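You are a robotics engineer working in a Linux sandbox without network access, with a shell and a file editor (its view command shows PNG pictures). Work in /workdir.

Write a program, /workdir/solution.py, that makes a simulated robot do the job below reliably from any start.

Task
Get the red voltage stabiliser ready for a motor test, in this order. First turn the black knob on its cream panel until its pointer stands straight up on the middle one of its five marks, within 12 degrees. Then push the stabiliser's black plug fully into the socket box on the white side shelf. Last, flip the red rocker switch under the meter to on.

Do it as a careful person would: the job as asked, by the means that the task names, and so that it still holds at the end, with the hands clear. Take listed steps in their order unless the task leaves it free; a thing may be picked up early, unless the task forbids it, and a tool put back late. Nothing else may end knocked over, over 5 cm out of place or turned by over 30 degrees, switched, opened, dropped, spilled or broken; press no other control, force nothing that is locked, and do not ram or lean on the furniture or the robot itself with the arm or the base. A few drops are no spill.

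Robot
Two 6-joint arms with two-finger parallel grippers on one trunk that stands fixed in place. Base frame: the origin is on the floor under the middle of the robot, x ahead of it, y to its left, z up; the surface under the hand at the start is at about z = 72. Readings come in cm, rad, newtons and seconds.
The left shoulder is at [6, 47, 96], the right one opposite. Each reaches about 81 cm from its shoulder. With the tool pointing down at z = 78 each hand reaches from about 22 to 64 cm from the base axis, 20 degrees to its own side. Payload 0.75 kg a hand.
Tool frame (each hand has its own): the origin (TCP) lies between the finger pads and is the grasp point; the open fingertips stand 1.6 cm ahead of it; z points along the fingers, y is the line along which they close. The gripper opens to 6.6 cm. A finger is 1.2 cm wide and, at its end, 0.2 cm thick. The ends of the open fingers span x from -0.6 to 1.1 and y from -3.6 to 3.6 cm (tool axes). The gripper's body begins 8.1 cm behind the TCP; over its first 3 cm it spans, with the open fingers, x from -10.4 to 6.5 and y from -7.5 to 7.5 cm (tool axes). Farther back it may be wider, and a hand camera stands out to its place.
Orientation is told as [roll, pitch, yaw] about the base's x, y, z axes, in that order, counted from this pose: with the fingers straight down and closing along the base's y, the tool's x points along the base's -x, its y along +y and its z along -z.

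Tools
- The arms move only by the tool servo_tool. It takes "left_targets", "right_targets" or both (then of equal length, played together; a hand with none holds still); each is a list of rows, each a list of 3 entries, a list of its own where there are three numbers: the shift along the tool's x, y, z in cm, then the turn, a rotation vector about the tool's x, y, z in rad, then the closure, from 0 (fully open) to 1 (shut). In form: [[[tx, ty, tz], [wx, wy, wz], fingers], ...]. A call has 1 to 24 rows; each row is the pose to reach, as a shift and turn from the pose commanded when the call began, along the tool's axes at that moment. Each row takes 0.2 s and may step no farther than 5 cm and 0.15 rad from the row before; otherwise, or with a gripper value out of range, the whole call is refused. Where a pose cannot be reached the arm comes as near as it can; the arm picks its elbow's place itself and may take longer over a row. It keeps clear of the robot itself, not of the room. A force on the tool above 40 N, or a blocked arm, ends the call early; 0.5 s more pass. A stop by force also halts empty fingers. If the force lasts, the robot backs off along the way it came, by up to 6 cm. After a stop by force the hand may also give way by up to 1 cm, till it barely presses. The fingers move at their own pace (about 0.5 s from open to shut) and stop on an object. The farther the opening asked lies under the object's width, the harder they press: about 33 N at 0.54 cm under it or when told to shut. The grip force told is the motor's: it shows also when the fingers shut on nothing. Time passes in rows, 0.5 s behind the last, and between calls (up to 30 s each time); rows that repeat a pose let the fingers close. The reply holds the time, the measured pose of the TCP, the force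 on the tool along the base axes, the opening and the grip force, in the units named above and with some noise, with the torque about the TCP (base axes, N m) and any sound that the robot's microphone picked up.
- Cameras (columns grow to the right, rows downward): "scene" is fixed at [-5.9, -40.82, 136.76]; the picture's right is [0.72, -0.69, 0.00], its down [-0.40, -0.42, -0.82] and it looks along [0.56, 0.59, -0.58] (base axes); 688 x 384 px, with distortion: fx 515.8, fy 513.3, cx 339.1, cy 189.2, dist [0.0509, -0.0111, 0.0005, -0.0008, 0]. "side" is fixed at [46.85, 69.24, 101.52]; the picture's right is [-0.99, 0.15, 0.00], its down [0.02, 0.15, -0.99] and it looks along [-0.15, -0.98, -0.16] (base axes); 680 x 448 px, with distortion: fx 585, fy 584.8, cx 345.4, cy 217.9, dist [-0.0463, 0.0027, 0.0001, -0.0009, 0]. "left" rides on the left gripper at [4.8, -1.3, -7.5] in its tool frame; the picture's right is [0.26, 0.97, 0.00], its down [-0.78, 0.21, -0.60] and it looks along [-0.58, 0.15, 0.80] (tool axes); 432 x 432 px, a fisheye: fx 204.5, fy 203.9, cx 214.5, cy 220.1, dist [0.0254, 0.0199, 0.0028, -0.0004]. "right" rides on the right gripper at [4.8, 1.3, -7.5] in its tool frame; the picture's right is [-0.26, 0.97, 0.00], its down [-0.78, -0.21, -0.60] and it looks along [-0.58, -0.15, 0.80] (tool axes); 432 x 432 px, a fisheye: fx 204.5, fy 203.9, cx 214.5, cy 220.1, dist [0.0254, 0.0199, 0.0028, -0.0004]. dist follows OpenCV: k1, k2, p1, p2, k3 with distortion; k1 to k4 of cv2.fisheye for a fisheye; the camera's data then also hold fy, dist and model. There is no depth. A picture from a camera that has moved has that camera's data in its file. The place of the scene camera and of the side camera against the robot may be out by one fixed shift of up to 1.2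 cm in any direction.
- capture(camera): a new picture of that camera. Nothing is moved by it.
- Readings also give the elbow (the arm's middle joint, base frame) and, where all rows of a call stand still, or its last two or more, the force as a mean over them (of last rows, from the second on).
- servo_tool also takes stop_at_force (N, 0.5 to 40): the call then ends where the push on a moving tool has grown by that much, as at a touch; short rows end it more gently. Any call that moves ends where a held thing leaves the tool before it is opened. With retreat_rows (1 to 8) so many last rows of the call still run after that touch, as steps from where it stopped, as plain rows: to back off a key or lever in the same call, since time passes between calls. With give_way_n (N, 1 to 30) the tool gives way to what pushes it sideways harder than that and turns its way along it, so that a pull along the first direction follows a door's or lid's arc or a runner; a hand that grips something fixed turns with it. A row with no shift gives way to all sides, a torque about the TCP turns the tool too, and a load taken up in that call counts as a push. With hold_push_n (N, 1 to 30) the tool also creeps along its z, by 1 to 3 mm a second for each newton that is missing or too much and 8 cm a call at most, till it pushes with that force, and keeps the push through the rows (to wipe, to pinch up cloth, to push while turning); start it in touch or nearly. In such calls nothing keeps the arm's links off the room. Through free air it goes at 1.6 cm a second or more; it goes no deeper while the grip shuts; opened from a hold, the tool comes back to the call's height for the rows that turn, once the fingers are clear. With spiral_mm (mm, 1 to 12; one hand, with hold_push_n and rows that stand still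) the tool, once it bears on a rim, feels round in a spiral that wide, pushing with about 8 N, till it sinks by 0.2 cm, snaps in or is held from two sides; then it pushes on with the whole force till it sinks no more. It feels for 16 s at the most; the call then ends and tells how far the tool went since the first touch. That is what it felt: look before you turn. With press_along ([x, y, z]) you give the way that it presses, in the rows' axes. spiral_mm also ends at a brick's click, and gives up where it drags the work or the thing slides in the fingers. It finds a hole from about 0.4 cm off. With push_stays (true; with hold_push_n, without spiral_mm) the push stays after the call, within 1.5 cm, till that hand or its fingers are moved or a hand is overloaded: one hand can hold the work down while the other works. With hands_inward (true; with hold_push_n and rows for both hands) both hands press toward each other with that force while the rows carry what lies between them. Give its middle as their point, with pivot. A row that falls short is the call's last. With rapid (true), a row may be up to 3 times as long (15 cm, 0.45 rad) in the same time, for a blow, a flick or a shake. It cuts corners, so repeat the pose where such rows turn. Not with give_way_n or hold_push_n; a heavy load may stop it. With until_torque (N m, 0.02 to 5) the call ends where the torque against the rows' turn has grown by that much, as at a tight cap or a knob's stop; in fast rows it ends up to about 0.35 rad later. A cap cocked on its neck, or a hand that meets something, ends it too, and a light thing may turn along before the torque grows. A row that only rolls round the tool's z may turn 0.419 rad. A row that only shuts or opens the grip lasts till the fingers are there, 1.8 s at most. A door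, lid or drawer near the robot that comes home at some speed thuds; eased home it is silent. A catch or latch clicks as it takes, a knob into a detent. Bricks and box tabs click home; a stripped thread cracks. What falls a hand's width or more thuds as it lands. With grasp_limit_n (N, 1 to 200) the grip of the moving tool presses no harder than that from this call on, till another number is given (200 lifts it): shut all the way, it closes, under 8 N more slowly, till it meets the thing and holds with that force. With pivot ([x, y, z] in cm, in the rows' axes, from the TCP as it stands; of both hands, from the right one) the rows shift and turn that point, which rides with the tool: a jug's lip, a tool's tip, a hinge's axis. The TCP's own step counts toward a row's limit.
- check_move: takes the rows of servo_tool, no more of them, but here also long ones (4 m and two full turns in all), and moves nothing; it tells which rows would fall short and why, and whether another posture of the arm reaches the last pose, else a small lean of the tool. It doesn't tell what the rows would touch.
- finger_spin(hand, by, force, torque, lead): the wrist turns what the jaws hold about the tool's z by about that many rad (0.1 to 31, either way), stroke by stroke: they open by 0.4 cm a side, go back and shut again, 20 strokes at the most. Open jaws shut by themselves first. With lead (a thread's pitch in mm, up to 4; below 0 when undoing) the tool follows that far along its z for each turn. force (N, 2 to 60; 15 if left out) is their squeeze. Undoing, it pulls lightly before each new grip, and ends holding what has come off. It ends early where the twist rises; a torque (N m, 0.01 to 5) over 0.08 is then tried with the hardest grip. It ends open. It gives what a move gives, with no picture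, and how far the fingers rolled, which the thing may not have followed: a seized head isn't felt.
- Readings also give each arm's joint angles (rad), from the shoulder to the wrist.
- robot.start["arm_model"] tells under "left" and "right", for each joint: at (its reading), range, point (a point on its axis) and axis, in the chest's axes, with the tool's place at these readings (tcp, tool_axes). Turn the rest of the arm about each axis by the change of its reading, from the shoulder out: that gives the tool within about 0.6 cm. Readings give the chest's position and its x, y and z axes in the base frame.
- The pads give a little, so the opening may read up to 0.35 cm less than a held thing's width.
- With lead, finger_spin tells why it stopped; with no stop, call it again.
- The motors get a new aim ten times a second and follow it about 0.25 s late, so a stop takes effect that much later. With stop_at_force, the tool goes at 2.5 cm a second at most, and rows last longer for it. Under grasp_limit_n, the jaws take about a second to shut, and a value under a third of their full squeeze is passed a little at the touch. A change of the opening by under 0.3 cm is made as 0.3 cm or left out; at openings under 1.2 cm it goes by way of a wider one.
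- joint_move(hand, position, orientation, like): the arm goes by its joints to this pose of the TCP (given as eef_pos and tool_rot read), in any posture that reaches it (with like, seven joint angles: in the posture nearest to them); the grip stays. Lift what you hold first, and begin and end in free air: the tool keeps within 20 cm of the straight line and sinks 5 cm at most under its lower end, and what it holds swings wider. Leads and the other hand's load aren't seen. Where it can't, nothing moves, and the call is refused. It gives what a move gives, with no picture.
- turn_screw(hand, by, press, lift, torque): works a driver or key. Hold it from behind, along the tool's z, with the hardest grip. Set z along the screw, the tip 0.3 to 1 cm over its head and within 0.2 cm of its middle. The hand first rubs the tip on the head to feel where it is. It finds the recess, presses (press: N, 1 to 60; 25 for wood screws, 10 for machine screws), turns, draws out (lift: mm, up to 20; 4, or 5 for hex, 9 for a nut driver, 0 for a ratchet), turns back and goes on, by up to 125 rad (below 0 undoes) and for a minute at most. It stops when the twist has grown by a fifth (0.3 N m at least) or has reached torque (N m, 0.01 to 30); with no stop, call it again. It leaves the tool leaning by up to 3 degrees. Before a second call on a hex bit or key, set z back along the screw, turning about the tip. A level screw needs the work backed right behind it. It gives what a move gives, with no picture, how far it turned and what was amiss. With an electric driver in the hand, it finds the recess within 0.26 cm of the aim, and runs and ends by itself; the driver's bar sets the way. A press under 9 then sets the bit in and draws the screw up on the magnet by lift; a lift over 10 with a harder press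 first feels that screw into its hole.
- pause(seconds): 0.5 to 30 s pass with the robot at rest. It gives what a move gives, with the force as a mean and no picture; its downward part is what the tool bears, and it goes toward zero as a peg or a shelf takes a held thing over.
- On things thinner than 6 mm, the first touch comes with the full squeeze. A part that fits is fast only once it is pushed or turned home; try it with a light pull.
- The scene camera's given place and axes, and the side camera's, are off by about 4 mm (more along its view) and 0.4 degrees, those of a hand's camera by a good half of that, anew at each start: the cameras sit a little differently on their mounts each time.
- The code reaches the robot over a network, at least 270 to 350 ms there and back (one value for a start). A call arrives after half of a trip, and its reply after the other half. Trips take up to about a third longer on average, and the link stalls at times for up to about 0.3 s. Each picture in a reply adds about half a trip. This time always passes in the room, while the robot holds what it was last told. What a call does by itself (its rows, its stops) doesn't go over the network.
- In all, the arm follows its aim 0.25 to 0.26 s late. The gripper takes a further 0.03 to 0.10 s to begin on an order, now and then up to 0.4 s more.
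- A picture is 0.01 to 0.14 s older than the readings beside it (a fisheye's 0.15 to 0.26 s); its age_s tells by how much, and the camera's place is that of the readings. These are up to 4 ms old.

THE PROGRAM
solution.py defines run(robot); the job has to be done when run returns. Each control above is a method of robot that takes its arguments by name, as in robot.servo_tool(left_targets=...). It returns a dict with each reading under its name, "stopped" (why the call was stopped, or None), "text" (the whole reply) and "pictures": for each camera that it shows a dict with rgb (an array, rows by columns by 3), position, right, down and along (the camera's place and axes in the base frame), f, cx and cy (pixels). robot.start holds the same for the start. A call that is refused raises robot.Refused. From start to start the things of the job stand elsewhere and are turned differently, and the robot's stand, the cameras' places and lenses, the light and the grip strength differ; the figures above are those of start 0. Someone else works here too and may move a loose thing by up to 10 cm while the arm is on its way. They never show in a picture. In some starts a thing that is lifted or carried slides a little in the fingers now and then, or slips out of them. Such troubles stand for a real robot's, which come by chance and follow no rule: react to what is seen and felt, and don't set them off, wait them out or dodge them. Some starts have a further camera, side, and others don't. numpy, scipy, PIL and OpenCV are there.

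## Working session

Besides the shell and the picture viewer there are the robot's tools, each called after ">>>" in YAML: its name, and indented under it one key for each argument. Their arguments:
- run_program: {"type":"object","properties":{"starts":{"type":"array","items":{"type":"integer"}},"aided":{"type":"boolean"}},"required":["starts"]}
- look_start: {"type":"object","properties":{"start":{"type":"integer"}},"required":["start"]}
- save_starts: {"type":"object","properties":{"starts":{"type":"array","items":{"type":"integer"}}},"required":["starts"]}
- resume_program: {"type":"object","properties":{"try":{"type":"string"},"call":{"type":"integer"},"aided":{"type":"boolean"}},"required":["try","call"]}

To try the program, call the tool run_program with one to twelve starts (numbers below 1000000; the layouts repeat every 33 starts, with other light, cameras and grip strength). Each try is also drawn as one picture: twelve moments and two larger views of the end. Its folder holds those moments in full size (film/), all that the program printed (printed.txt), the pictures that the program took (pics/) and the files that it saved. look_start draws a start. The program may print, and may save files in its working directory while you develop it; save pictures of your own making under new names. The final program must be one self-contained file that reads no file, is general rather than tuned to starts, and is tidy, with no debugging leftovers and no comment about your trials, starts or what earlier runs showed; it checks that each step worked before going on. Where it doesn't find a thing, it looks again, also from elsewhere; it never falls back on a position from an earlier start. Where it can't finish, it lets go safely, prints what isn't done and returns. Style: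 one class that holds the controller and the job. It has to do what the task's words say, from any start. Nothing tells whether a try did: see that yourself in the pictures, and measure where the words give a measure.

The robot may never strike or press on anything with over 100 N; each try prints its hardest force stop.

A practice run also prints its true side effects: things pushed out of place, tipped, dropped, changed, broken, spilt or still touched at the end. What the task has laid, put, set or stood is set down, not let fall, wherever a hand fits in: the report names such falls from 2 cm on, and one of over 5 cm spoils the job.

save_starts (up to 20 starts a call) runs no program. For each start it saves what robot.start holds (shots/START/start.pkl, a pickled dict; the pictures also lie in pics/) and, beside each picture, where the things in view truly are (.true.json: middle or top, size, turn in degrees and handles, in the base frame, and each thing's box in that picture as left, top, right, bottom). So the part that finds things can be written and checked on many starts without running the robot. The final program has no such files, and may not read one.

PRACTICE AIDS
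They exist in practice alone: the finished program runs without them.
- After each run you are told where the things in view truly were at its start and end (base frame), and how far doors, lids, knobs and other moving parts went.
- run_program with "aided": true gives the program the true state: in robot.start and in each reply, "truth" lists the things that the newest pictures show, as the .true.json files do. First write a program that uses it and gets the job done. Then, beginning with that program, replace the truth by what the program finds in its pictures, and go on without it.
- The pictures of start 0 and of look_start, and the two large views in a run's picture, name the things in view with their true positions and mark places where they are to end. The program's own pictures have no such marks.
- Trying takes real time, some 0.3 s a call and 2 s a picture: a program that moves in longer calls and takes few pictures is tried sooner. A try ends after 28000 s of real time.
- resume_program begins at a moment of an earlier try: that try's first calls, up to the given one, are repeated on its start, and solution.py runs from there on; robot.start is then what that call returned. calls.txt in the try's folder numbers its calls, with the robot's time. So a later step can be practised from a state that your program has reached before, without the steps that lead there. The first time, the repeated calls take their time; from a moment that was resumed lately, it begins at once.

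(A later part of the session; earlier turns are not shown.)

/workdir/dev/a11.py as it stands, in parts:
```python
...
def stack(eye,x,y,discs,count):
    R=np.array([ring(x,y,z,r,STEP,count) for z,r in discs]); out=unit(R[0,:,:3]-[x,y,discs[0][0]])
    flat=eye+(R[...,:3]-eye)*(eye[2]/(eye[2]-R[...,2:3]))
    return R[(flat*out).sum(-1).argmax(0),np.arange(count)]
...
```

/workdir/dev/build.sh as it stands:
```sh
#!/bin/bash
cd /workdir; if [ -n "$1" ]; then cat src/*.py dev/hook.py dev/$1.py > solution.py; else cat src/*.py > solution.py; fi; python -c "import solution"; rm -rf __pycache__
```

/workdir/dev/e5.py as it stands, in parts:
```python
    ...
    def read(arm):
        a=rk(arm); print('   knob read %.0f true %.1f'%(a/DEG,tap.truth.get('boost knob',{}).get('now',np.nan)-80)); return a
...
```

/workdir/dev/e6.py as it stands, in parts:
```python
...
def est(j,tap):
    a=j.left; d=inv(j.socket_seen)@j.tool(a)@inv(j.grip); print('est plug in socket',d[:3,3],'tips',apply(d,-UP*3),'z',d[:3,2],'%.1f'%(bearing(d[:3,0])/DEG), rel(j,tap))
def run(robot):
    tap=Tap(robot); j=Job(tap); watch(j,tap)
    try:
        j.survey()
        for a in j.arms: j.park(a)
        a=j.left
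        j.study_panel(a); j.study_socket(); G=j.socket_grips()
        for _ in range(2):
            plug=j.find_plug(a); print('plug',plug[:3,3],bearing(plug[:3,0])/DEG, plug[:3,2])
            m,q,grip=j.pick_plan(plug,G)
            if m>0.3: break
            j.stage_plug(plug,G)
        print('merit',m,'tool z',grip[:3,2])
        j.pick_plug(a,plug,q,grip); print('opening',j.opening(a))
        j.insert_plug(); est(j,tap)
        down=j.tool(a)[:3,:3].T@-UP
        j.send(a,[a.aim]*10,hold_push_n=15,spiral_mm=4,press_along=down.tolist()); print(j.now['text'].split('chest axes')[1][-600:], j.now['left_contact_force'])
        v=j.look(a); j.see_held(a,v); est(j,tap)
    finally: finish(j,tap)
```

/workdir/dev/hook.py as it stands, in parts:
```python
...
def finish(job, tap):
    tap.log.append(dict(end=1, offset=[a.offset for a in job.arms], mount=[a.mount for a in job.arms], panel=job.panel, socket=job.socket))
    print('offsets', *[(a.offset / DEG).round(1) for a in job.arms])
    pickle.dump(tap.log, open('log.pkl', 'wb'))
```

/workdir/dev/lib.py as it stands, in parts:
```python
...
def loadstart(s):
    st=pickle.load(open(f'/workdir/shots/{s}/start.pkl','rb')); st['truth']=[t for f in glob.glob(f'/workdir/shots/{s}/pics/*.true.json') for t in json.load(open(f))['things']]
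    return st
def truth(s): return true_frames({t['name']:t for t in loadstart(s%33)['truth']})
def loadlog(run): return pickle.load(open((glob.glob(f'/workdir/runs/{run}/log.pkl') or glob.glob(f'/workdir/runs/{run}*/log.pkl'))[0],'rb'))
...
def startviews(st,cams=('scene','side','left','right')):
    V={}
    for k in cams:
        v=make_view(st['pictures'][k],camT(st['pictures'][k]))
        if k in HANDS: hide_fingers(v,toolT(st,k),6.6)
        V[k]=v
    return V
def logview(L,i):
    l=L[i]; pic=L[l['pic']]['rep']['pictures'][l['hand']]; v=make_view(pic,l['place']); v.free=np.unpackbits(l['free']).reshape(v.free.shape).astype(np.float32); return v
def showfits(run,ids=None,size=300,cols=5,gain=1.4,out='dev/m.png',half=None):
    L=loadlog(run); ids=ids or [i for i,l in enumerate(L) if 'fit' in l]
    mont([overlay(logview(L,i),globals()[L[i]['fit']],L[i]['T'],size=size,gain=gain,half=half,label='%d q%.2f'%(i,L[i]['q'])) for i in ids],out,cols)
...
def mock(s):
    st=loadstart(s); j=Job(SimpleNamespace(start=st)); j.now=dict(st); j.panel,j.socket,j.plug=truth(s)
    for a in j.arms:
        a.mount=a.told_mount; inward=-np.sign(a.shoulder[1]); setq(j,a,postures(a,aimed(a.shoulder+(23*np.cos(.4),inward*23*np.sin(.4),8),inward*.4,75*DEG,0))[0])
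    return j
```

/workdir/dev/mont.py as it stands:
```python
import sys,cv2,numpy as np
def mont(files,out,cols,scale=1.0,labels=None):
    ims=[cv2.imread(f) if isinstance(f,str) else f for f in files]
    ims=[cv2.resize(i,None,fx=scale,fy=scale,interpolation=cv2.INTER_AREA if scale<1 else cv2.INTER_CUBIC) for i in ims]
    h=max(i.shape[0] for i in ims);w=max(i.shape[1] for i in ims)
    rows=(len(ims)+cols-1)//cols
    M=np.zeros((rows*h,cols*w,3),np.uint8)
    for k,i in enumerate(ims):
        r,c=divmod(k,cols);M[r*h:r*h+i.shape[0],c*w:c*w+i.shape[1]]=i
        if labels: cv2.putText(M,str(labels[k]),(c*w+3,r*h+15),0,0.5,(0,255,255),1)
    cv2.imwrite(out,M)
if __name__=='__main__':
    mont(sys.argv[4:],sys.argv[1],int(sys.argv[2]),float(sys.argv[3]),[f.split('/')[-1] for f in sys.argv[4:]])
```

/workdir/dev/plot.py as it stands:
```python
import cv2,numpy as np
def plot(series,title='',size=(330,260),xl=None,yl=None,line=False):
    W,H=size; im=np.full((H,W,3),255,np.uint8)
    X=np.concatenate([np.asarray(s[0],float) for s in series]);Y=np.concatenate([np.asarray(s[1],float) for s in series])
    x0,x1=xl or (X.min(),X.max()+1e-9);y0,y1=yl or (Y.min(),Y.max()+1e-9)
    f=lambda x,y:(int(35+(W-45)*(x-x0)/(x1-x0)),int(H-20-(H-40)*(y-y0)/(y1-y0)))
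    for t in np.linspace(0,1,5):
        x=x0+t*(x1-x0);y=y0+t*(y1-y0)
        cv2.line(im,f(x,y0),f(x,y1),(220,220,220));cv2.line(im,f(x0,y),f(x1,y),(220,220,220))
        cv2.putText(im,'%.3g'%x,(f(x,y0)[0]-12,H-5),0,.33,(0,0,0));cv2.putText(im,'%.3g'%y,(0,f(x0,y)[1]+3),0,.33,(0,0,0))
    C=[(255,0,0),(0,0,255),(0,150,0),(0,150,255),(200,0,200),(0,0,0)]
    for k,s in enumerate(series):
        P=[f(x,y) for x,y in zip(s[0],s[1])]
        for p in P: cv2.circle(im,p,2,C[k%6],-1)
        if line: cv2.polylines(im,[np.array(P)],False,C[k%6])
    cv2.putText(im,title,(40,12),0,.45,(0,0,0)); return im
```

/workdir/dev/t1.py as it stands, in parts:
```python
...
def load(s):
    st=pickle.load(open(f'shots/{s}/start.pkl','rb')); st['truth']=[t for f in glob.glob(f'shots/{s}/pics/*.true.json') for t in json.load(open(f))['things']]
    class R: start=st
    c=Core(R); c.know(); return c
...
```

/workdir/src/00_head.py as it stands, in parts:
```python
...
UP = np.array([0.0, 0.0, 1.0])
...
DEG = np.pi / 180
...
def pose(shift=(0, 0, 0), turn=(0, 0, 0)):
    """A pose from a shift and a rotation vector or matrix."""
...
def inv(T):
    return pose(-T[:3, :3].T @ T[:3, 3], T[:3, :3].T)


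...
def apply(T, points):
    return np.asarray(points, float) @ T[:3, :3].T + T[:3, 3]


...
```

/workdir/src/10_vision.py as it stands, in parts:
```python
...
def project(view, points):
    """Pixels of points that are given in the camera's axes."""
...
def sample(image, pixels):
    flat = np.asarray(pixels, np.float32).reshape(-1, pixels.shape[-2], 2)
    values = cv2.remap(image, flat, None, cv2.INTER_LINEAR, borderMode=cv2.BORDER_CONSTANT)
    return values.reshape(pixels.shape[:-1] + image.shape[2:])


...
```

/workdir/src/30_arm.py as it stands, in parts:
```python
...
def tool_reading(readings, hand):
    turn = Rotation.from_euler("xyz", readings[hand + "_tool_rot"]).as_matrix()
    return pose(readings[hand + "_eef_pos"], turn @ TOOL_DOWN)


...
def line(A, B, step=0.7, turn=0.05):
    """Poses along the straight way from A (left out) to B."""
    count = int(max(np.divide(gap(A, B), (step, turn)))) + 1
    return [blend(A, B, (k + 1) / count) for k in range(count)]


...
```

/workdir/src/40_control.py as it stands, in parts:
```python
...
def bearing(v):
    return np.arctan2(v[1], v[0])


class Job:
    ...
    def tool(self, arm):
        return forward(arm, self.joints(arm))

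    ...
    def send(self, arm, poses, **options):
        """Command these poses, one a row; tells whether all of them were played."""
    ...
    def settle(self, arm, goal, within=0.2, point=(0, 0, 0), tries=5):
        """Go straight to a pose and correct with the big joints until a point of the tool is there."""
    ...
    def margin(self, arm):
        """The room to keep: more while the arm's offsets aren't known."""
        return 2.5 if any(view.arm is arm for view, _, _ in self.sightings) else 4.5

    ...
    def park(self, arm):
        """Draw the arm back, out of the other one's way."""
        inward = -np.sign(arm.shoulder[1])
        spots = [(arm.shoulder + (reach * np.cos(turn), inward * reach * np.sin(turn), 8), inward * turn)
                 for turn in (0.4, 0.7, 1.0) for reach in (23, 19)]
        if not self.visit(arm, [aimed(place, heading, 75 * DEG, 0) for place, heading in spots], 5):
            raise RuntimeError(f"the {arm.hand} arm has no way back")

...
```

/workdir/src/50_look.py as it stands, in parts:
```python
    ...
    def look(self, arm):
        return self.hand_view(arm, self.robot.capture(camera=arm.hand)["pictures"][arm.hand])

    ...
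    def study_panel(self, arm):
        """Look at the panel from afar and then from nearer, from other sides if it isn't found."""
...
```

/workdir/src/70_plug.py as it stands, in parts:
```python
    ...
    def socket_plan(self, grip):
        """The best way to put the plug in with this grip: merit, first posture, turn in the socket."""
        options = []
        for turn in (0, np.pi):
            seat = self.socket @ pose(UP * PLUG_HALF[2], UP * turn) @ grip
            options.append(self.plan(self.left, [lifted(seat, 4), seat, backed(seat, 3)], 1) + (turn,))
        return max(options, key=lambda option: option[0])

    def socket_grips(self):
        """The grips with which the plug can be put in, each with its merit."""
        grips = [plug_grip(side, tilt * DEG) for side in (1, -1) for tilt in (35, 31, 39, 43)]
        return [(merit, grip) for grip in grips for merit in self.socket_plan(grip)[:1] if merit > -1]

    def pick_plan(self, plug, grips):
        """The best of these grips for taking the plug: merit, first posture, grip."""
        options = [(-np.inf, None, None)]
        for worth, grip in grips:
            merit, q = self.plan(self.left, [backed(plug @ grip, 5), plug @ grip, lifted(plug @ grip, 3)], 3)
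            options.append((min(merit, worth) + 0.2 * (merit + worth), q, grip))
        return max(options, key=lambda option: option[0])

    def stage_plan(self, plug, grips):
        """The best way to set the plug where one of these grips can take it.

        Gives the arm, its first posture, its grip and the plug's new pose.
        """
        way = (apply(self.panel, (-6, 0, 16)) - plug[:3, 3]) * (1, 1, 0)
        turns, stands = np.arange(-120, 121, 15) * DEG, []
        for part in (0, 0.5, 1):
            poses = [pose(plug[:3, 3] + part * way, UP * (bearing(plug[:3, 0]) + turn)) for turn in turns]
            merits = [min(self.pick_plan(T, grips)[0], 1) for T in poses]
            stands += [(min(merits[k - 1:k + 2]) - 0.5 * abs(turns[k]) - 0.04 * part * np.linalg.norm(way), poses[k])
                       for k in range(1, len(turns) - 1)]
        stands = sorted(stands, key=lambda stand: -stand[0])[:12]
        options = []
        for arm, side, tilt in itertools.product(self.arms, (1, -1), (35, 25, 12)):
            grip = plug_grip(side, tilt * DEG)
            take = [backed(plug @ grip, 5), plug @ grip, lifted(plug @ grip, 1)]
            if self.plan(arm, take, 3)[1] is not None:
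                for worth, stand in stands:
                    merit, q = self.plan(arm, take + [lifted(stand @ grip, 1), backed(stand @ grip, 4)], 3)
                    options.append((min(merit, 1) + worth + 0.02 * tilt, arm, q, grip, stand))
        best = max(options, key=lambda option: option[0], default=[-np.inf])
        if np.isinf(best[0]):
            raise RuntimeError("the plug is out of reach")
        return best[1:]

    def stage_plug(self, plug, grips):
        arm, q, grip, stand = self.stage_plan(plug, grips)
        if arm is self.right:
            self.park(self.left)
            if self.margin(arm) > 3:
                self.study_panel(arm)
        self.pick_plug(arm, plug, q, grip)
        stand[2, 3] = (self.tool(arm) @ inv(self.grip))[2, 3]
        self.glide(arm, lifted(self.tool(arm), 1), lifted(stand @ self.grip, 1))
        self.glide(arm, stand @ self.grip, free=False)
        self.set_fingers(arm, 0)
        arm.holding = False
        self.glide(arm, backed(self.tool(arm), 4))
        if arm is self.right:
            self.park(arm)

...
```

```bash
cd /workdir; cat > dev/c7.py <<'EOF'
exec(open('dev/lib.py').read())
showfits(sys.argv[1],[int(x) for x in sys.argv[2:]],size=400,cols=4,half=75)
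EOF
python dev/c7.py 010_start2 22 25 30 35 36 45 46 49; python - <<'EOF'
import pickle
L=pickle.load(open('/workdir/runs/010_start2/log.pkl','rb'))
C=[l for l in L if 'call' in l]
print(C[-2]['rep']['text']); print(C[-4]['rep']['text'][:200])
print([t for t in C[-1]['rep']['truth'] if t['name'] in ('stabiliser plug','socket')])
EOF
```

```text
clock: 96.3
left_eef_pos: [44.89, 19.47, 75.24]
left_tool_rot: [-0.005, -0.656, -0.054]
left_contact_force: [19.8, -10.7, 10.9]
left_mean force: [1.45, -3.19, 12.74]
left_ft_torque: [0.11, -0.09, -0.15]
left_opening: 3.29
left_grasp_force: 24.9
left_joint angles: [0.785, 0.627, 0.0, 1.976, -1.532, 0.417, 2.145]
left_elbow: [21.8, 31.1, 116.81]
right_eef_pos: [26.77, -38.24, 104.58]
right_tool_rot: [0.005, -0.301, 0.398]
right_contact_force: [0.5, 0.2, 0.2]
right_mean force: [1.13, 0.36, -0.04]
right_ft_torque: [0.02, -0.02, 0.01]
right_opening: 6.59
right_grasp_force: 0.1
right_joint angles: [0.393, -0.648, 0.0, 2.215, 0.009, 1.276, -0.01]
right_elbow: [-6.32, -52.12, 123.49]
left joints allow a turn about the tool's z of: [5.236, -0.873]
the left tool went since the first touch: [-0.94, 0.31, -0.03]
chest position: [-0.01, -0.02, 96.0]
chest axes: [[1.0, 0.0, 0.0001], [0.0, 1.0, 0.0002], [-0.0001, -0.0002, 1.0]]
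clock: 78.6
left_eef_pos: [46.1, 19.02, 77.93]
left_tool_rot: [0.005, -0.608, -0.04]
left_contact_force: [2.5, -3.4, 4.6]
left_mean force: [2.69, -3.5, 4.8]
left_ft_torque: [0.24, 0.0, 0.25]
left_open
[{'name': 'stabiliser plug', 'centre': [46.3, 20.5, 73.3], 'size': [3.4, 4.5, 4.0], 'yaw': 89.0, 'tilt': 3, 'foot_top_z': [71.2, 75.5]}, {'name': 'socket', 'centre': [46.0, 20.0, 72.5], 'size': [8.4, 8.4, 1.9], 'yaw': 90.0, 'tilt': 0, 'foot_top_z': [71.6, 73.4]}]
```

View /workdir/dev/m.png

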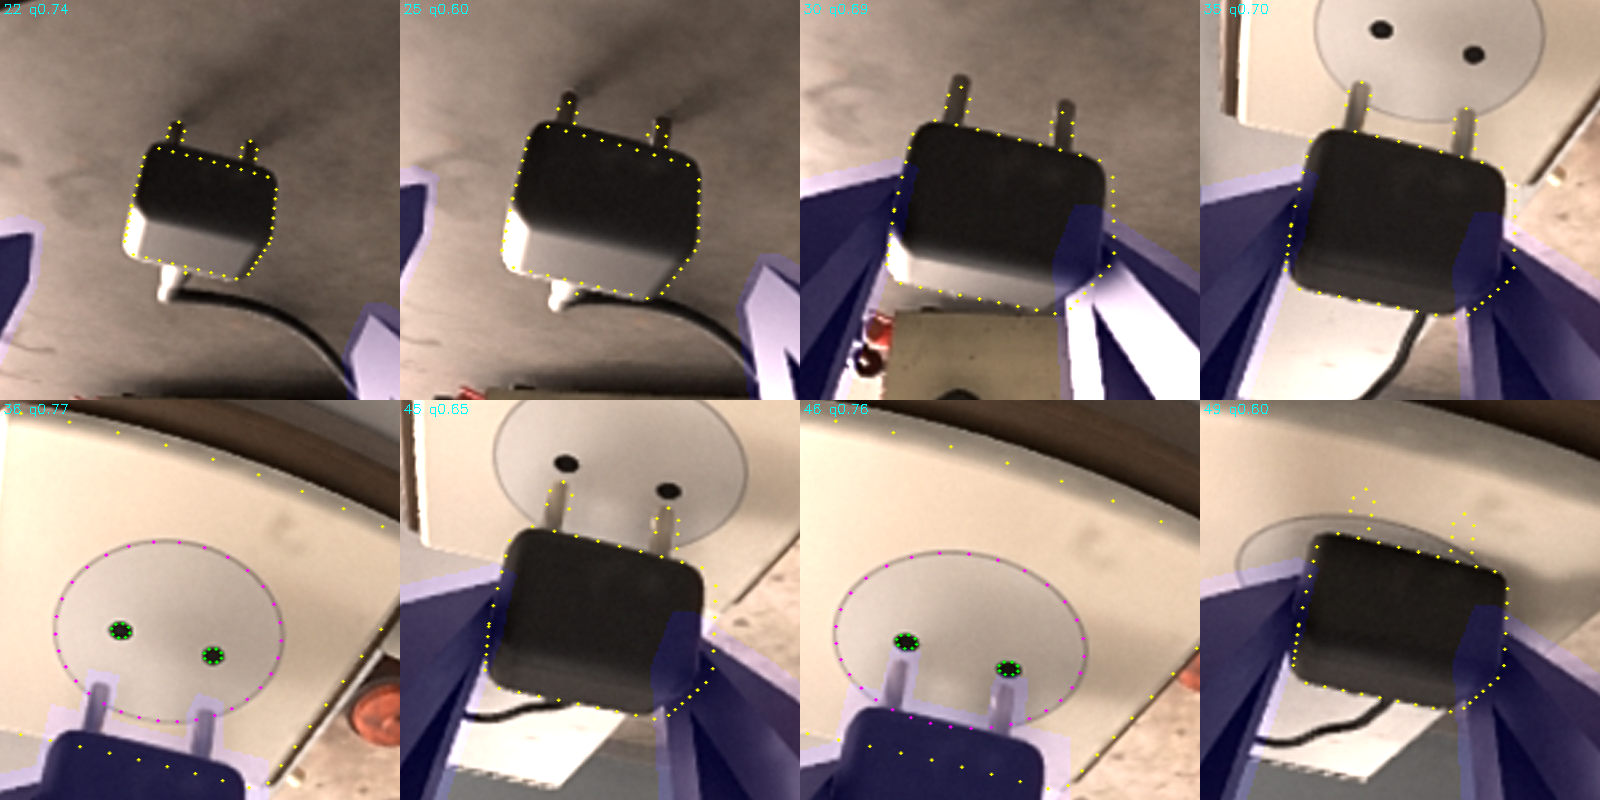

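```bash
cd /workdir; cat dev/calib.py; cat > dev/c8.py <<'EOF'
exec(open('dev/lib.py').read())
L=loadlog('010_start2')
I=[]
for i in (22,25,30,35):
    v=logview(L,i); T=L[i]['T']; c=project(v,apply(inv(v.place),apply(T,(0,0,-.5))))
    k=8; M=np.array([[k,0,400-k*c[0]],[0,k,400-k*c[1]]])
    I.append(np.clip(cv2.warpAffine(255*(v.rgb[...,::-1]/255)**.6,M,(800,800),flags=cv2.INTER_CUBIC),0,255).astype(np.uint8))
mont([cv2.resize(i,(600,600),interpolation=cv2.INTER_AREA) for i in I[1:]],'dev/m.png',3)
EOF
python dev/c8.py
```

```text
def calibrate(items,make,par,psig,spread,rounds=6,reach=(3,2,2,2,1.5,1.5),verbose=True):
    par=np.array(par,float); par0=par.copy(); psig=np.broadcast_to(psig,par.shape)
    for it in range(rounds):
        H=np.diag(1/psig**2); g=-(par-par0)/psig**2; Q=[]; blocks=[]
        for I in items:
            v=I['view']; sh=make(par,I); sp=I.get('spread',spread); I['T'],q,vis=refine(v,sh,I['T'],sp,I['prior'],reaches=(reach[min(it,len(reach)-1)],2,1.5))[:3]; I['q']=q; Q.append(q)
            o,px,n=drawn(v,sh,I['T']); way,st=nearest_edges(v,o[:,6],px,n,2); w=2*st/(1+(way/.7)**2)**2
            seen=inv(v.place)@I['T']; eye=inv(seen)[:3,3]
            A=np.column_stack([((project(v,apply(seen@pose(d[:3],d[3:]),o[:,:3]))-px)*n).sum(1) for d in 1e-4*np.eye(6)])/1e-4
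            cols=[]
            for d in 1e-5*np.eye(len(par)):
                o2=make(par+d,I)(eye); cols.append(((project(v,apply(seen,o2[:,:3]))-px)*n).sum(1)/1e-5 if len(o2)==len(o) else np.zeros(len(o)))
            B=np.column_stack(cols); S=np.diag(1/np.square(sp)); off=inv(I['prior'])@I['T']
            Haa=np.linalg.inv((A.T*w)@A+S); Hab=(A.T*w)@B; ga=(A.T*w)@way-S@np.r_[off[:3,3],rotvec(off)]
            H+=(B.T*w)@B-Hab.T@Haa@Hab; g+=(B.T*w)@way-Hab.T@Haa@ga; blocks.append((Haa,Hab,ga))
        d=np.linalg.solve(H,g); par=par+d
        for I,(Haa,Hab,ga) in zip(items,blocks):
            s=Haa@(ga-Hab@d); I['T']=I['T']@pose(s[:3],s[3:])
        if verbose: print(it,'quality',np.round([np.min(Q),np.mean(Q)],3),'step',np.abs(d).max().round(3))
    return par,np.sqrt(np.diag(np.linalg.inv(H)))
```

View /workdir/dev/m.png

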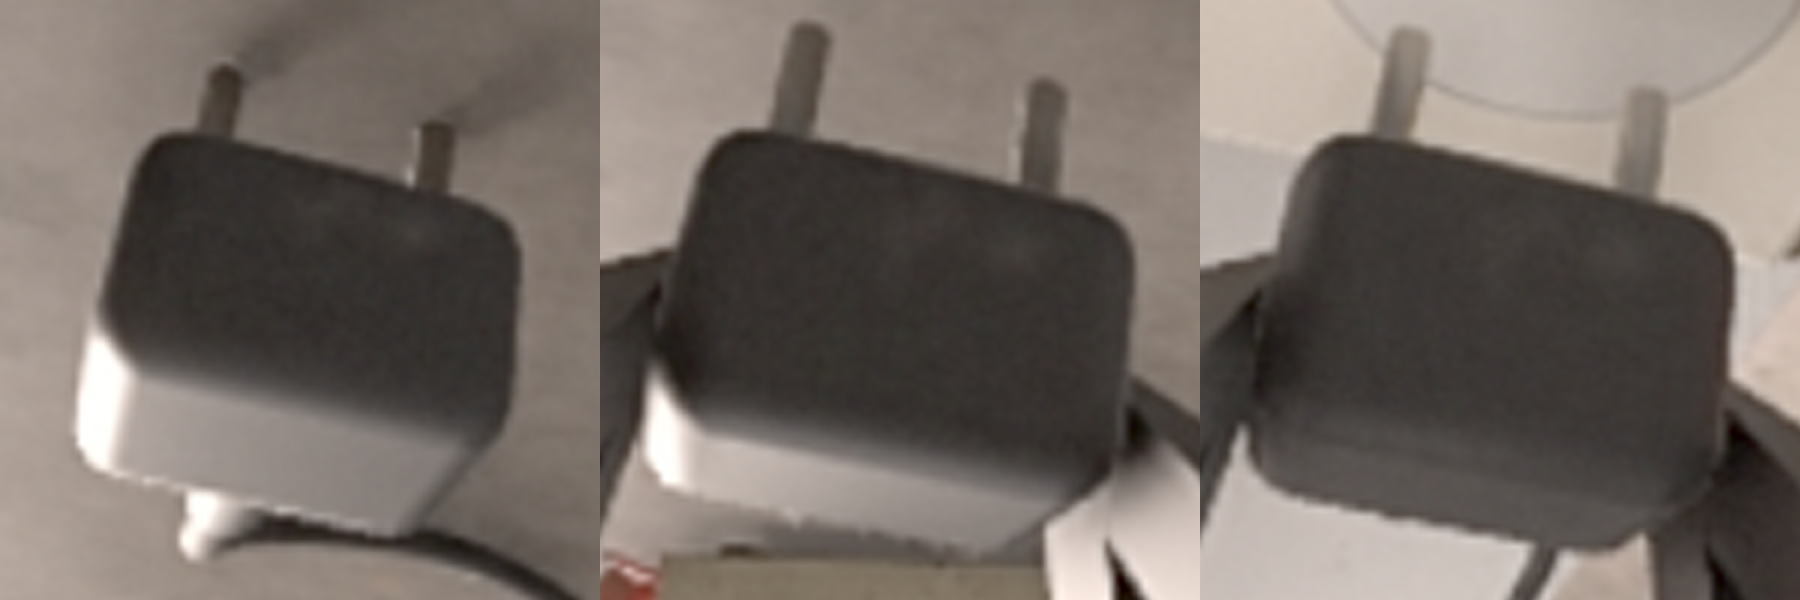

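```bash
cd /workdir; python - <<'EOF'
s=open('src/70_plug.py').read()
s=s.replace('''        arm, q, grip, stand = self.stage_plan(plug, grips)
        if arm is self.right:
            self.park(self.left)
            if self.margin(arm) > 3:
                self.study_panel(arm)
''','''        self.park(self.left)
        arm, q, grip, stand = self.stage_plan(plug, grips)
        if self.margin(arm) > 3:
            self.study_panel(arm)
''').replace('grips)[0], 1) for T','grips)[0], 1.3) for T')
open('src/70_plug.py','w').write(s)
s=open('dev/e6.py').read()
a=s.index('        down=j.tool')
s=s[:a]+'''        _,_,turn=j.socket_plan(j.grip)
        for h in (2.6,2.0,1.6):
            j.settle(a,j.socket_seen@pose(UP*h,UP*turn)@j.grip,0.12,apply(inv(j.grip),(0,0,-1)),2)
            v=j.look(a); est(j,tap); print('  F',j.now['left_contact_force'],[l for l in j.now['text'].split('\\n') if 'heard' in l])
        for f in (6,12,18,24,30):
            down=j.tool(a)[:3,:3].T@-UP
            j.send(a,[a.aim]*10,hold_push_n=f,press_along=down.tolist()); print(f,repr(j.now['text'].split(']]')[-1][-300:]), j.now['left_contact_force'],j.now['clock'],[l for l in j.now['text'].split('\\n') if 'heard' in l])
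            v=j.look(a); est(j,tap)
            if 'click' in j.now['text']: break
    finally: finish(j,tap)
'''
open('dev/e6.py','w').write(s)
EOF
dev/build.sh e6
```

```text
(no output)
```

>>> run_program:
  starts: [3,1]
  aided: true

```text
start 3: the program crashed; ended at 141 s after 48 calls; force stops 0; side effects: none; picture: runs/011_start3/film.png
truly, at the start (base frame, cm): boost knob middle [47.6, -16.1, 79.6], turned to 0.0 degrees (shut 0.0, open 160.0); stabiliser plug middle [39.3, -1.9, 74.0], turned 123.0 degrees; socket middle [60.8, 9.9, 72.5], turned 45.0 degrees; stabiliser switch middle [55.4, -7.5, 75.6], turned to -12.0 degrees (shut -12.0, open 12.0); voltage stabiliser middle [62.2, -22.8, 80.6], turned 50.0 degrees; purple slot pick middle [48.0, -26.6, 73.0], turned 140.0 degrees; bearing cup middle [45.5, -34.5, 72.8], turned 45.0 degrees; wooden tool handle middle [51.8, -32.6, 73.3], turned 146.0 degrees; stabiliser cord middle [59.9, 0.6, 72.3]; insulation film square middle [28.8, -35.8, 72.0], its own corners [[30.2, -36.8, 72.0], [29.8, -34.5, 72.0], [27.4, -34.9, 72.0], [27.8, -37.2, 72.0]], 100% lying open; insulation film square middle [30.9, -39.1, 72.0], its own corners [[31.1, -40.8, 72.0], [32.6, -39.0, 72.0], [30.8, -37.4, 72.0], [29.2, -39.2, 72.0]], 100% lying open; steel pin middle [48.6, -40.5, 72.1], turned 45.0 degrees; insulation film square middle [26.2, -38.4, 72.0], its own corners [[27.3, -39.7, 72.0], [27.6, -37.4, 72.0], [25.2, -37.1, 72.0], [24.9, -39.4, 72.0]], 100% lying open; insulation film square middle [28.4, -41.6, 72.0], its own corners [[28.0, -43.3, 72.0], [30.0, -42.1, 72.0], [28.7, -40.0, 72.0], [26.7, -41.2, 72.0]], 100% lying open; insulation film square middle [23.7, -40.9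, 72.0], its own corners [[24.3, -42.5, 72.0], [25.3, -40.4, 72.0], [23.1, -39.4, 72.0], [22.1, -41.5, 72.0]], 100% lying open; capacitor with a cream lead middle [59.3, -37.6, 73.5], turned 146.0 degrees
truly, at the end (base frame, cm): boost knob middle [47.6, -16.1, 79.6], turned to 0.0 degrees (shut 0.0, open 160.0); stabiliser plug middle [40.8, -0.3, 74.0], turned 115.0 degrees; socket middle [60.8, 9.9, 72.5], turned 45.0 degrees; stabiliser switch middle [55.4, -7.5, 75.6], turned to -12.0 degrees (shut -12.0, open 12.0); insulation film square middle [26.2, -38.4, 72.0], its own corners [[27.3, -39.7, 72.0], [27.6, -37.4, 72.0], [25.2, -37.1, 72.0], [24.9, -39.4, 72.0]], 100% lying open; insulation film square middle [28.8, -35.8, 72.0], its own corners [[30.2, -36.8, 72.0], [29.8, -34.5, 72.0], [27.4, -34.9, 72.0], [27.8, -37.2, 72.0]], 100% lying open; insulation film square middle [28.4, -41.6, 72.0], its own corners [[28.0, -43.3, 72.0], [30.0, -42.1, 72.0], [28.7, -40.0, 72.0], [26.7, -41.2, 72.0]], 100% lying open; insulation film square middle [23.7, -40.9, 72.0], its own corners [[24.3, -42.5, 72.0], [25.3, -40.4, 72.0], [23.1, -39.4, 72.0], [22.1, -41.5, 72.0]], 100% lying open; insulation film square middle [30.9, -39.1, 72.0], its own corners [[31.1, -40.8, 72.0], [32.6, -39.0, 72.0], [30.8, -37.4, 72.0], [29.2, -39.2, 72.0]], 100% lying open; insulation film square middle [25.8, -44.2, 72.0], its own corners [[25.0, -45.7, 72.0], [27.2, -45.1, 72.0], [26.6, -42.7, 72.0], [24.4, -43.3, 72.0]], 100% lying open; ball bearing middle [21.2, -45.7, 72.5], turned 45.0 degrees; ball bearing middle [19.1, -49.5, 72.5], turned 45.0 degrees; bearing cup middle [45.5, -34.5, 72.8], turned 45.0 degrees; fibre slot wedge middle [17.7, -55.2, 72.1], turned 35.0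 degrees; small motor rotor middle [48.4, -47.9, 74.0], turned 107.0 degrees; purple slot pick middle [48.0, -26.6, 73.0], turned 140.0 degrees
truly, parts that move: boost knob turns from 0 (shut) to 160 (open) degrees: 0 at the start, 0 to 0 on the way, 0 at the end; stabiliser switch turns from -12 (shut) to 12 (open) degrees: -12 at the start, -12 to -12 on the way, -12 at the end; voltmeter needle turns from 0 (shut) to 90 (open) degrees: -0 at the start, -0 to -0 on the way, -0 at the end
> study_panel left call 2
   fit#5 panel q=0.82 moved [-3.74  0.26 -3.81] [ 0.1 -5.4 -3.9]
   fit#8 panel q=0.80 moved [0.03 0.04 0.22] [-0.2 -0.2 -0.4]
   fit#11 socket q=0.70 moved [-1.01 -0.4   0.34] [ 0.3  0.2 -2.4]
   fit#14 socket q=0.77 moved [0.02 0.07 0.05] [ 0.6 -0.4  0.3]
> find_plug left call 10
   fit#19 plug q=0.72 moved [-0.12 -0.34 -0.13] [-2.1  0.7  1.3]
plug [38.47 -3.44 74.52] 122.86861916833945 [-0.02  0.01  1.  ]
> stage_plug call 14
> study_panel right call 15
   fit#23 panel q=0.81 moved [ 0.57 -1.12  0.65] [-2.5 -0.3  2. ]
   fit#26 panel q=0.76 moved [-0.11  0.02 -0.16] [-1.1 -0.1  0.1]
> pick_plug right call 19
   fit#29 plug q=0.67 moved [-0.32 -0.87  0.31] [-8.2  0.6 -2.7]
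   fit#33 plug q=0.66 moved [ 0.03 -0.04  0.17] [ 1.8 -1.   0.8]
> find_plug left call 31
   fit#45 plug q=0.72 moved [0.22 0.21 0.18] [ 2.  -0.3 -6.1]
plug [38.48 -3.43 74.67] 115.52327949405782 [0.   0.02 1.  ]
> stage_plug call 35
> pick_plug right call 36
   fit#49 plug q=0.58 moved [-0.41 -0.16 -0.04] [-3.3  1.6  1.3]
   fit#52 plug q=0.68 moved [ 0.04 -0.1   0.34] [-2.7 -2.5  1.4]
offsets [ 0.8  0.2 -0.5 -2.5 -1.1 -1.5] [ 0.9  0.1 -0.3 -2.9 -0.4  1. ]
Traceback (most recent call last):
  File "solution.py", line 1201, in run
    print('merit',m,'tool z',grip[:3,2])
                             ~~~~^^^^^^
TypeError: 'NoneType' object is not subscriptable

start 1: the program crashed; ended at 55 s after 23 calls; force stops 0; side effects: stabiliser plug is still touched; picture: runs/011_start1/film.png
truly, at the start (base frame, cm): boost knob middle [40.5, -16.1, 79.6], turned to 0.0 degrees (shut 0.0, open 160.0); stabiliser plug middle [40.8, -5.9, 74.0], turned -155.0 degrees; socket middle [53.7, 9.9, 72.5], turned 45.0 degrees; stabiliser switch middle [48.4, -7.6, 75.6], turned to -12.0 degrees (shut -12.0, open 12.0); voltage stabiliser middle [55.1, -22.8, 80.6], turned 50.0 degrees; purple slot pick middle [40.9, -26.6, 73.0], turned 140.0 degrees; bearing cup middle [38.4, -34.5, 72.8], turned 45.0 degrees; wooden tool handle middle [44.7, -32.6, 73.3], turned 146.0 degrees; stabiliser cord middle [54.0, 0.1, 71.3]; insulation film square middle [21.7, -35.9, 72.0], its own corners [[23.1, -36.8, 72.0], [22.7, -34.5, 72.0], [20.3, -34.9, 72.0], [20.7, -37.2, 72.0]], 100% lying open; insulation film square middle [23.8, -39.1, 72.0], its own corners [[24.0, -40.8, 72.0], [25.5, -39.0, 72.0], [23.7, -37.5, 72.0], [22.2, -39.2, 72.0]], 100% lying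 open; insulation film square middle [19.2, -38.4, 72.0], its own corners [[20.2, -39.7, 72.0], [20.5, -37.4, 72.0], [18.1, -37.1, 72.0], [17.8, -39.4, 72.0]], 100% lying open; insulation film square middle [21.3, -41.7, 72.0], its own corners [[20.9, -43.3, 72.0], [22.9, -42.1, 72.0], [21.6, -40.0, 72.0], [19.7, -41.2, 72.0]], 100% lying open; insulation film square middle [16.6, -40.9, 72.0], its own corners [[17.2, -42.5, 72.0], [18.2, -40.4, 72.0], [16.0, -39.4, 72.0], [15.0, -41.5, 72.0]], 100% lying open
truly, at the end (base frame, cm): boost knob middle [40.5, -16.1, 79.6], turned to 0.0 degrees (shut 0.0, open 160.0); stabiliser plug middle [40.7, -5.3, 75.8], turned -156.0 degrees; socket middle [53.7, 9.9, 72.5], turned 45.0 degrees; stabiliser switch middle [48.4, -7.6, 75.6], turned to -12.0 degrees (shut -12.0, open 12.0); stabiliser cord middle [53.9, 0.2, 71.7]; voltage stabiliser middle [55.1, -22.8, 80.6], turned 50.0 degrees; purple slot pick middle [40.9, -26.6, 73.0], turned 140.0 degrees; wooden tool handle middle [44.7, -32.6, 73.3], turned 146.0 degrees; bearing cup middle [38.4, -34.5, 72.8], turned 45.0 degrees; insulation film square middle [23.8, -39.1, 72.0], its own corners [[24.0, -40.8, 72.0], [25.5, -39.0, 72.0], [23.7, -37.5, 72.0], [22.2, -39.2, 72.0]], 100% lying open; insulation film square middle [21.7, -35.9, 72.0], its own corners [[23.1, -36.8, 72.0], [22.7, -34.5, 72.0], [20.3, -34.9, 72.0], [20.7, -37.2, 72.0]], 100% lying open; insulation film square middle [21.3, -41.7, 72.0], its own corners [[20.9, -43.3, 72.0], [22.9, -42.1, 72.0], [21.6, -40.0, 72.0], [19.7, -41.2, 72.0]], 100% lying open; insulation film square middle [19.2, -38.4, 72.0], its own corners [[20.2, -39.7, 72.0], [20.5, -37.4, 72.0], [18.1, -37.1, 72.0], [17.8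, -39.4, 72.0]], 100% lying open; insulation film square middle [18.7, -44.2, 72.0], its own corners [[17.9, -45.7, 72.0], [20.2, -45.1, 72.0], [19.5, -42.7, 72.0], [17.3, -43.3, 72.0]], 100% lying open; insulation film square middle [16.6, -40.9, 72.0], its own corners [[17.2, -42.5, 72.0], [18.2, -40.4, 72.0], [16.0, -39.4, 72.0], [15.0, -41.5, 72.0]], 100% lying open; ball bearing middle [14.1, -45.7, 72.5], turned 45.0 degrees
truly, parts that move: boost knob turns from 0 (shut) to 160 (open) degrees: 0 at the start, 0 to 0 on the way, 0 at the end; stabiliser switch turns from -12 (shut) to 12 (open) degrees: -12 at the start, -12 to -12 on the way, -12 at the end; voltmeter needle turns from 0 (shut) to 90 (open) degrees: -0 at the start, -0 to -0 on the way, -0 at the end
> study_panel left call 2
   fit#5 panel q=0.85 moved [ 1.07  0.21 -1.31] [ 0.  -2.6  2.4]
   fit#8 panel q=0.80 moved [-0.06 -0.01  0.09] [-0.  -0.3  0.2]
   fit#11 socket q=0.80 moved [0.4  0.55 0.06] [ 0.5  0.5 -0. ]
   fit#14 socket q=0.84 moved [0.01 0.02 0.01] [-0.1  0.6 -0.2]
> find_plug left call 10
   fit#19 plug q=0.64 moved [-0.01  0.08 -0.04] [-2.4  0.2 -0.7]
plug [41.38 -6.6  75.06] -152.87160608706608 [ 0.02 -0.09  1.  ]
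merit 1.38224559210117 tool z [ 0.    0.57 -0.82]
> pick_plug left call 14
   fit#22 plug q=0.70 moved [-0.13  0.17 -0.21] [ 9.7 -1.7 -4.9]
   fit#25 plug q=0.52 moved [-0.07 -0.19  0.08] [ 0.7  0.4 -0.5]
opening 3.29
> insert_plug call 21
   fit#31 plug q=0.62 moved [-0.05 -0.33  0.04] [ 9.1  0.3 -0.2]
offsets [-0.   0.1  0.3  1.5  0.4  1.2] [-0. -0. -0.  0. -0. -0.]
Traceback (most recent call last):
  File "solution.py", line 1203, in run
    j.insert_plug(); est(j,tap)
    ~~~~~~~~~~~~~^^
  File "solution.py", line 1175, in g
    return f(*a, **k)
  File "solution.py", line 1131, in insert_plug
    self.settle(arm, goal, 0.12, apply(inv(self.grip), -UP * PIN_END))
    ~~~~~~~~~~~^^^^^^^^^^^^^^^^^^^^^^^^^^^^^^^^^^^^^^^^^^^^^^^^^^^^^^^
  File "solution.py", line 719, in settle
    self.glide(arm, goal)
    ~~~~~~~~~~^^^^^^^^^^^
  File "solution.py", line 714, in glide
    raise RuntimeError(f"the {arm.hand} arm can't follow a straight line")
RuntimeError: the left arm can't follow a straight line
```

```bash
cd /workdir; cat > dev/tr.py <<'EOF'
exec(open('dev/lib.py').read())
L=loadlog(sys.argv[1]); C=[l for l in L if 'call' in l]; a0=int(sys.argv[2]); a1=int(sys.argv[3]) if len(sys.argv)>3 else 999
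for k,l in enumerate(C):
    if not a0<=k<=a1: continue
    r=l['rep']; p=[t for t in r.get('truth') or [] if t['name']=='stabiliser plug']; ps=' plug %s y%.0f t%.0f'%(p[0]['centre'],p[0]['yaw'],p[0]['tilt']) if p else ''
    if l['call']=='capture': print(k,'  cap',l['kw']['camera'],ps); continue
    h='left' if 'left_targets' in l['kw'] or l['kw'].get('hand')=='left' else 'right'; T=tool_reading(r,h)
    print(k,h[0],len(l['kw'].get(h+'_targets',[])),'t%.0f'%r['clock'],T[:3,3].round(1),'az%.0f tilt%.0f'%(bearing(T[:3,2])/DEG,np.arccos(-T[2,2])/DEG),'op',r[h+'_opening'],'F',r[h+'_contact_force'],{a:b for a,b in l['kw'].items() if 'targets' not in a and a!='press_along'} or '',[x for x in r['text'].split('\n') if 'heard' in x] or '',(r['stopped'] or '')[:70])
EOF
python dev/tr.py 011_start3 19; python dev/c7.py 011_start3 19 29 33 45 49 52
```

```text
19   cap right  plug [39.3, -1.9, 74.0] y123 t0
20 r 14 t63 [36.1 -6.6 78.3] az28 tilt34 op 6.6 F [8.2, 13.1, -9.6]   
21   cap right  plug [39.3, -1.9, 74.0] y123 t0
22 r 7 t66 [38.9 -4.9 77.1] az26 tilt44 op 6.6 F [-5.8, -10.7, 7.6]   
23 r 3 t68 [38.8 -4.9 76.9] az26 tilt43 op 6.6 F [-0.3, -3.8, 4.2]   
24   cap right  plug [39.3, -1.9, 74.0] y123 t0
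25 r 5 t71 [39.7 -4.4 76. ] az29 tilt41 op 6.6 F [-7.4, -10.0, 6.7]   
26 r 4 t73 [39.7 -4.3 76. ] az29 tilt41 op 3.3 F [-6.7, -8.8, 9.0]   
27 r 20 t78 [38.4 -4.3 76.7] az-15 tilt33 op 3.3 F [-6.7, -17.6, 4.9]   
28 r 4 t79 [38.4 -4.3 75.8] az-15 tilt33 op 3.3 F [-2.6, -5.4, 5.2]   
29 r 4 t81 [38.4 -4.3 75.7] az-15 tilt33 op 6.6 F [-1.0, -1.7, 3.9]   
30 r 8 t84 [36.  -4.2 78.4] az-17 tilt33 op 6.6 F [8.7, 17.3, -9.2]   
31 r 22 t89 [ 26.4 -37.6 104.2] az33 tilt16 op 6.6 F [9.5, 5.8, 4.3]   
32   cap scene  plug [38.9, -2.3, 74.0] y120 t0
33   cap side  plug [38.9, -2.3, 74.0] y120 t0
34 l 20 t100 [35.6  1.  82.4] az-55 tilt29 op 6.6 F [-7.8, 12.5, 4.4]   
35   cap left  plug [38.9, -2.3, 74.0] y120 t0
36 l 20 t107 [ 26.7  38.9 104.1] az-16 tilt15 op 6.6 F [9.9, -6.0, 4.3]   
37 r 23 t114 [36.1 -5.3 79.8] az22 tilt33 op 6.6 F [-6.9, -12.7, 5.2]   
38   cap right  plug [38.9, -2.3, 74.0] y120 t0
39 r 8 t118 [38.3 -5.3 76.8] az21 tilt36 op 6.6 F [-7.5, -11.4, 7.4]   
40   cap right  plug [38.9, -2.3, 74.0] y120 t0
41 r 4 t121 [39.4 -4.6 76.1] az26 tilt39 op 6.6 F [1.1, 4.1, 3.5]   
42 r 3 t123 [39.2 -4.9 75.8] az26 tilt39 op 6.6 F [4.7, 6.9, -1.3]   
43 r 4 t125 [39.2 -4.9 75.8] az26 tilt39 op 3.3 F [1.7, 1.4, 0.9]   
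44 r 16 t129 [40.4 -2.5 76.4] az-7 tilt33 op 3.3 F [-8.2, -19.0, 4.7]   
45 r 4 t130 [40.6 -2.2 75.5] az-7 tilt33 op 3.3 F [-9.2, -17.4, 7.3]   
46 r 4 t132 [40.6 -2.1 75.5] az-6 tilt33 op 6.6 F [-9.1, -17.6, 6.1]   
47 r 8 t135 [38.3 -2.3 77.6] az-9 tilt33 op 6.6 F [8.7, 18.0, -8.7]   
48 r 23 t140 [ 26.4 -37.4 104.2] az33 tilt16 op 6.6 F [10.1, 6.2, 6.2]   
```

View /workdir/dev/m.png

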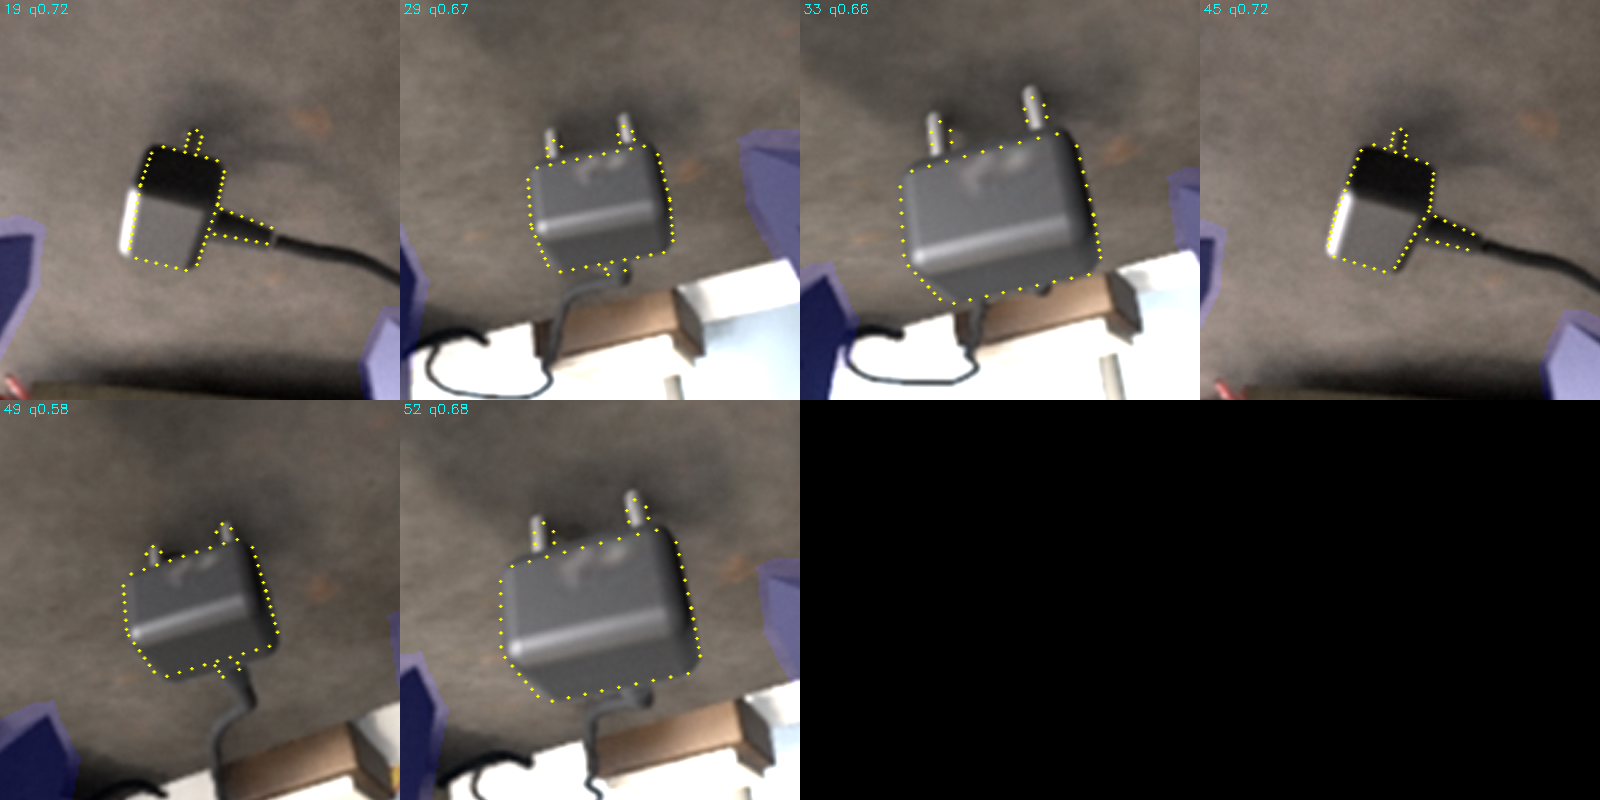

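```bash
cd /workdir; cat > dev/c9.py <<'EOF'
exec(open('dev/lib.py').read())
I=[]
for s in (2,3,1,17):
    st=loadstart(s); j=mock(s); v=startviews(st,('scene',))['scene']; k=8
    X,Z=np.meshgrid(np.arange(-35,20,1/k),np.arange(-15,45,1/k)); P=np.stack([X,0*X,Z],-1)
    im=np.clip(1.3*sample(v.rgb,project(v,apply(inv(v.place)@j.panel,P))),0,255).astype(np.uint8)[...,::-1].copy()
    px=lambda p:(int((p[0]+35)*k),int((p[2]+15)*k))
    if s==2:
        for t in range(33):
            Pn,_,G=truth(t); d=inv(Pn)@G; cv2.circle(im,px(d[:3,3]),3,(0,255,255),-1); cv2.line(im,px(d[:3,3]),px(apply(d,(0,-2.5,0))),(0,255,255))
    G=j.socket_grips()
    if s!=2:
      for x in range(-14,11,4):
        for z in range(6,32,4):
            c=apply(j.panel,(x,3,z))
            for a in range(0,180,30):
                T=pose(c,UP*a*DEG); m=j.pick_plan(T,G)[0]; d=inv(j.panel)@T
                cv2.line(im,px(apply(d,(0,-1.5,0))),px(apply(d,(0,1.5,0))),(0,255,0) if m>0.3 else (0,160,255) if m>-2 else (0,0,255))
    for g in range(-30,20,10): cv2.putText(im,str(g),(px((g,0,0))[0],12),0,.4,(255,255,0))
    for g in range(-10,45,10): cv2.putText(im,str(g),(0,px((0,0,g))[1]),0,.4,(255,255,0))
    I.append(im)
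mont(I,'dev/m.png',4)
EOF
time python dev/c9.py
```

```text
real	0m28.292s
user	0m28.220s
sys	0m0.184s
```

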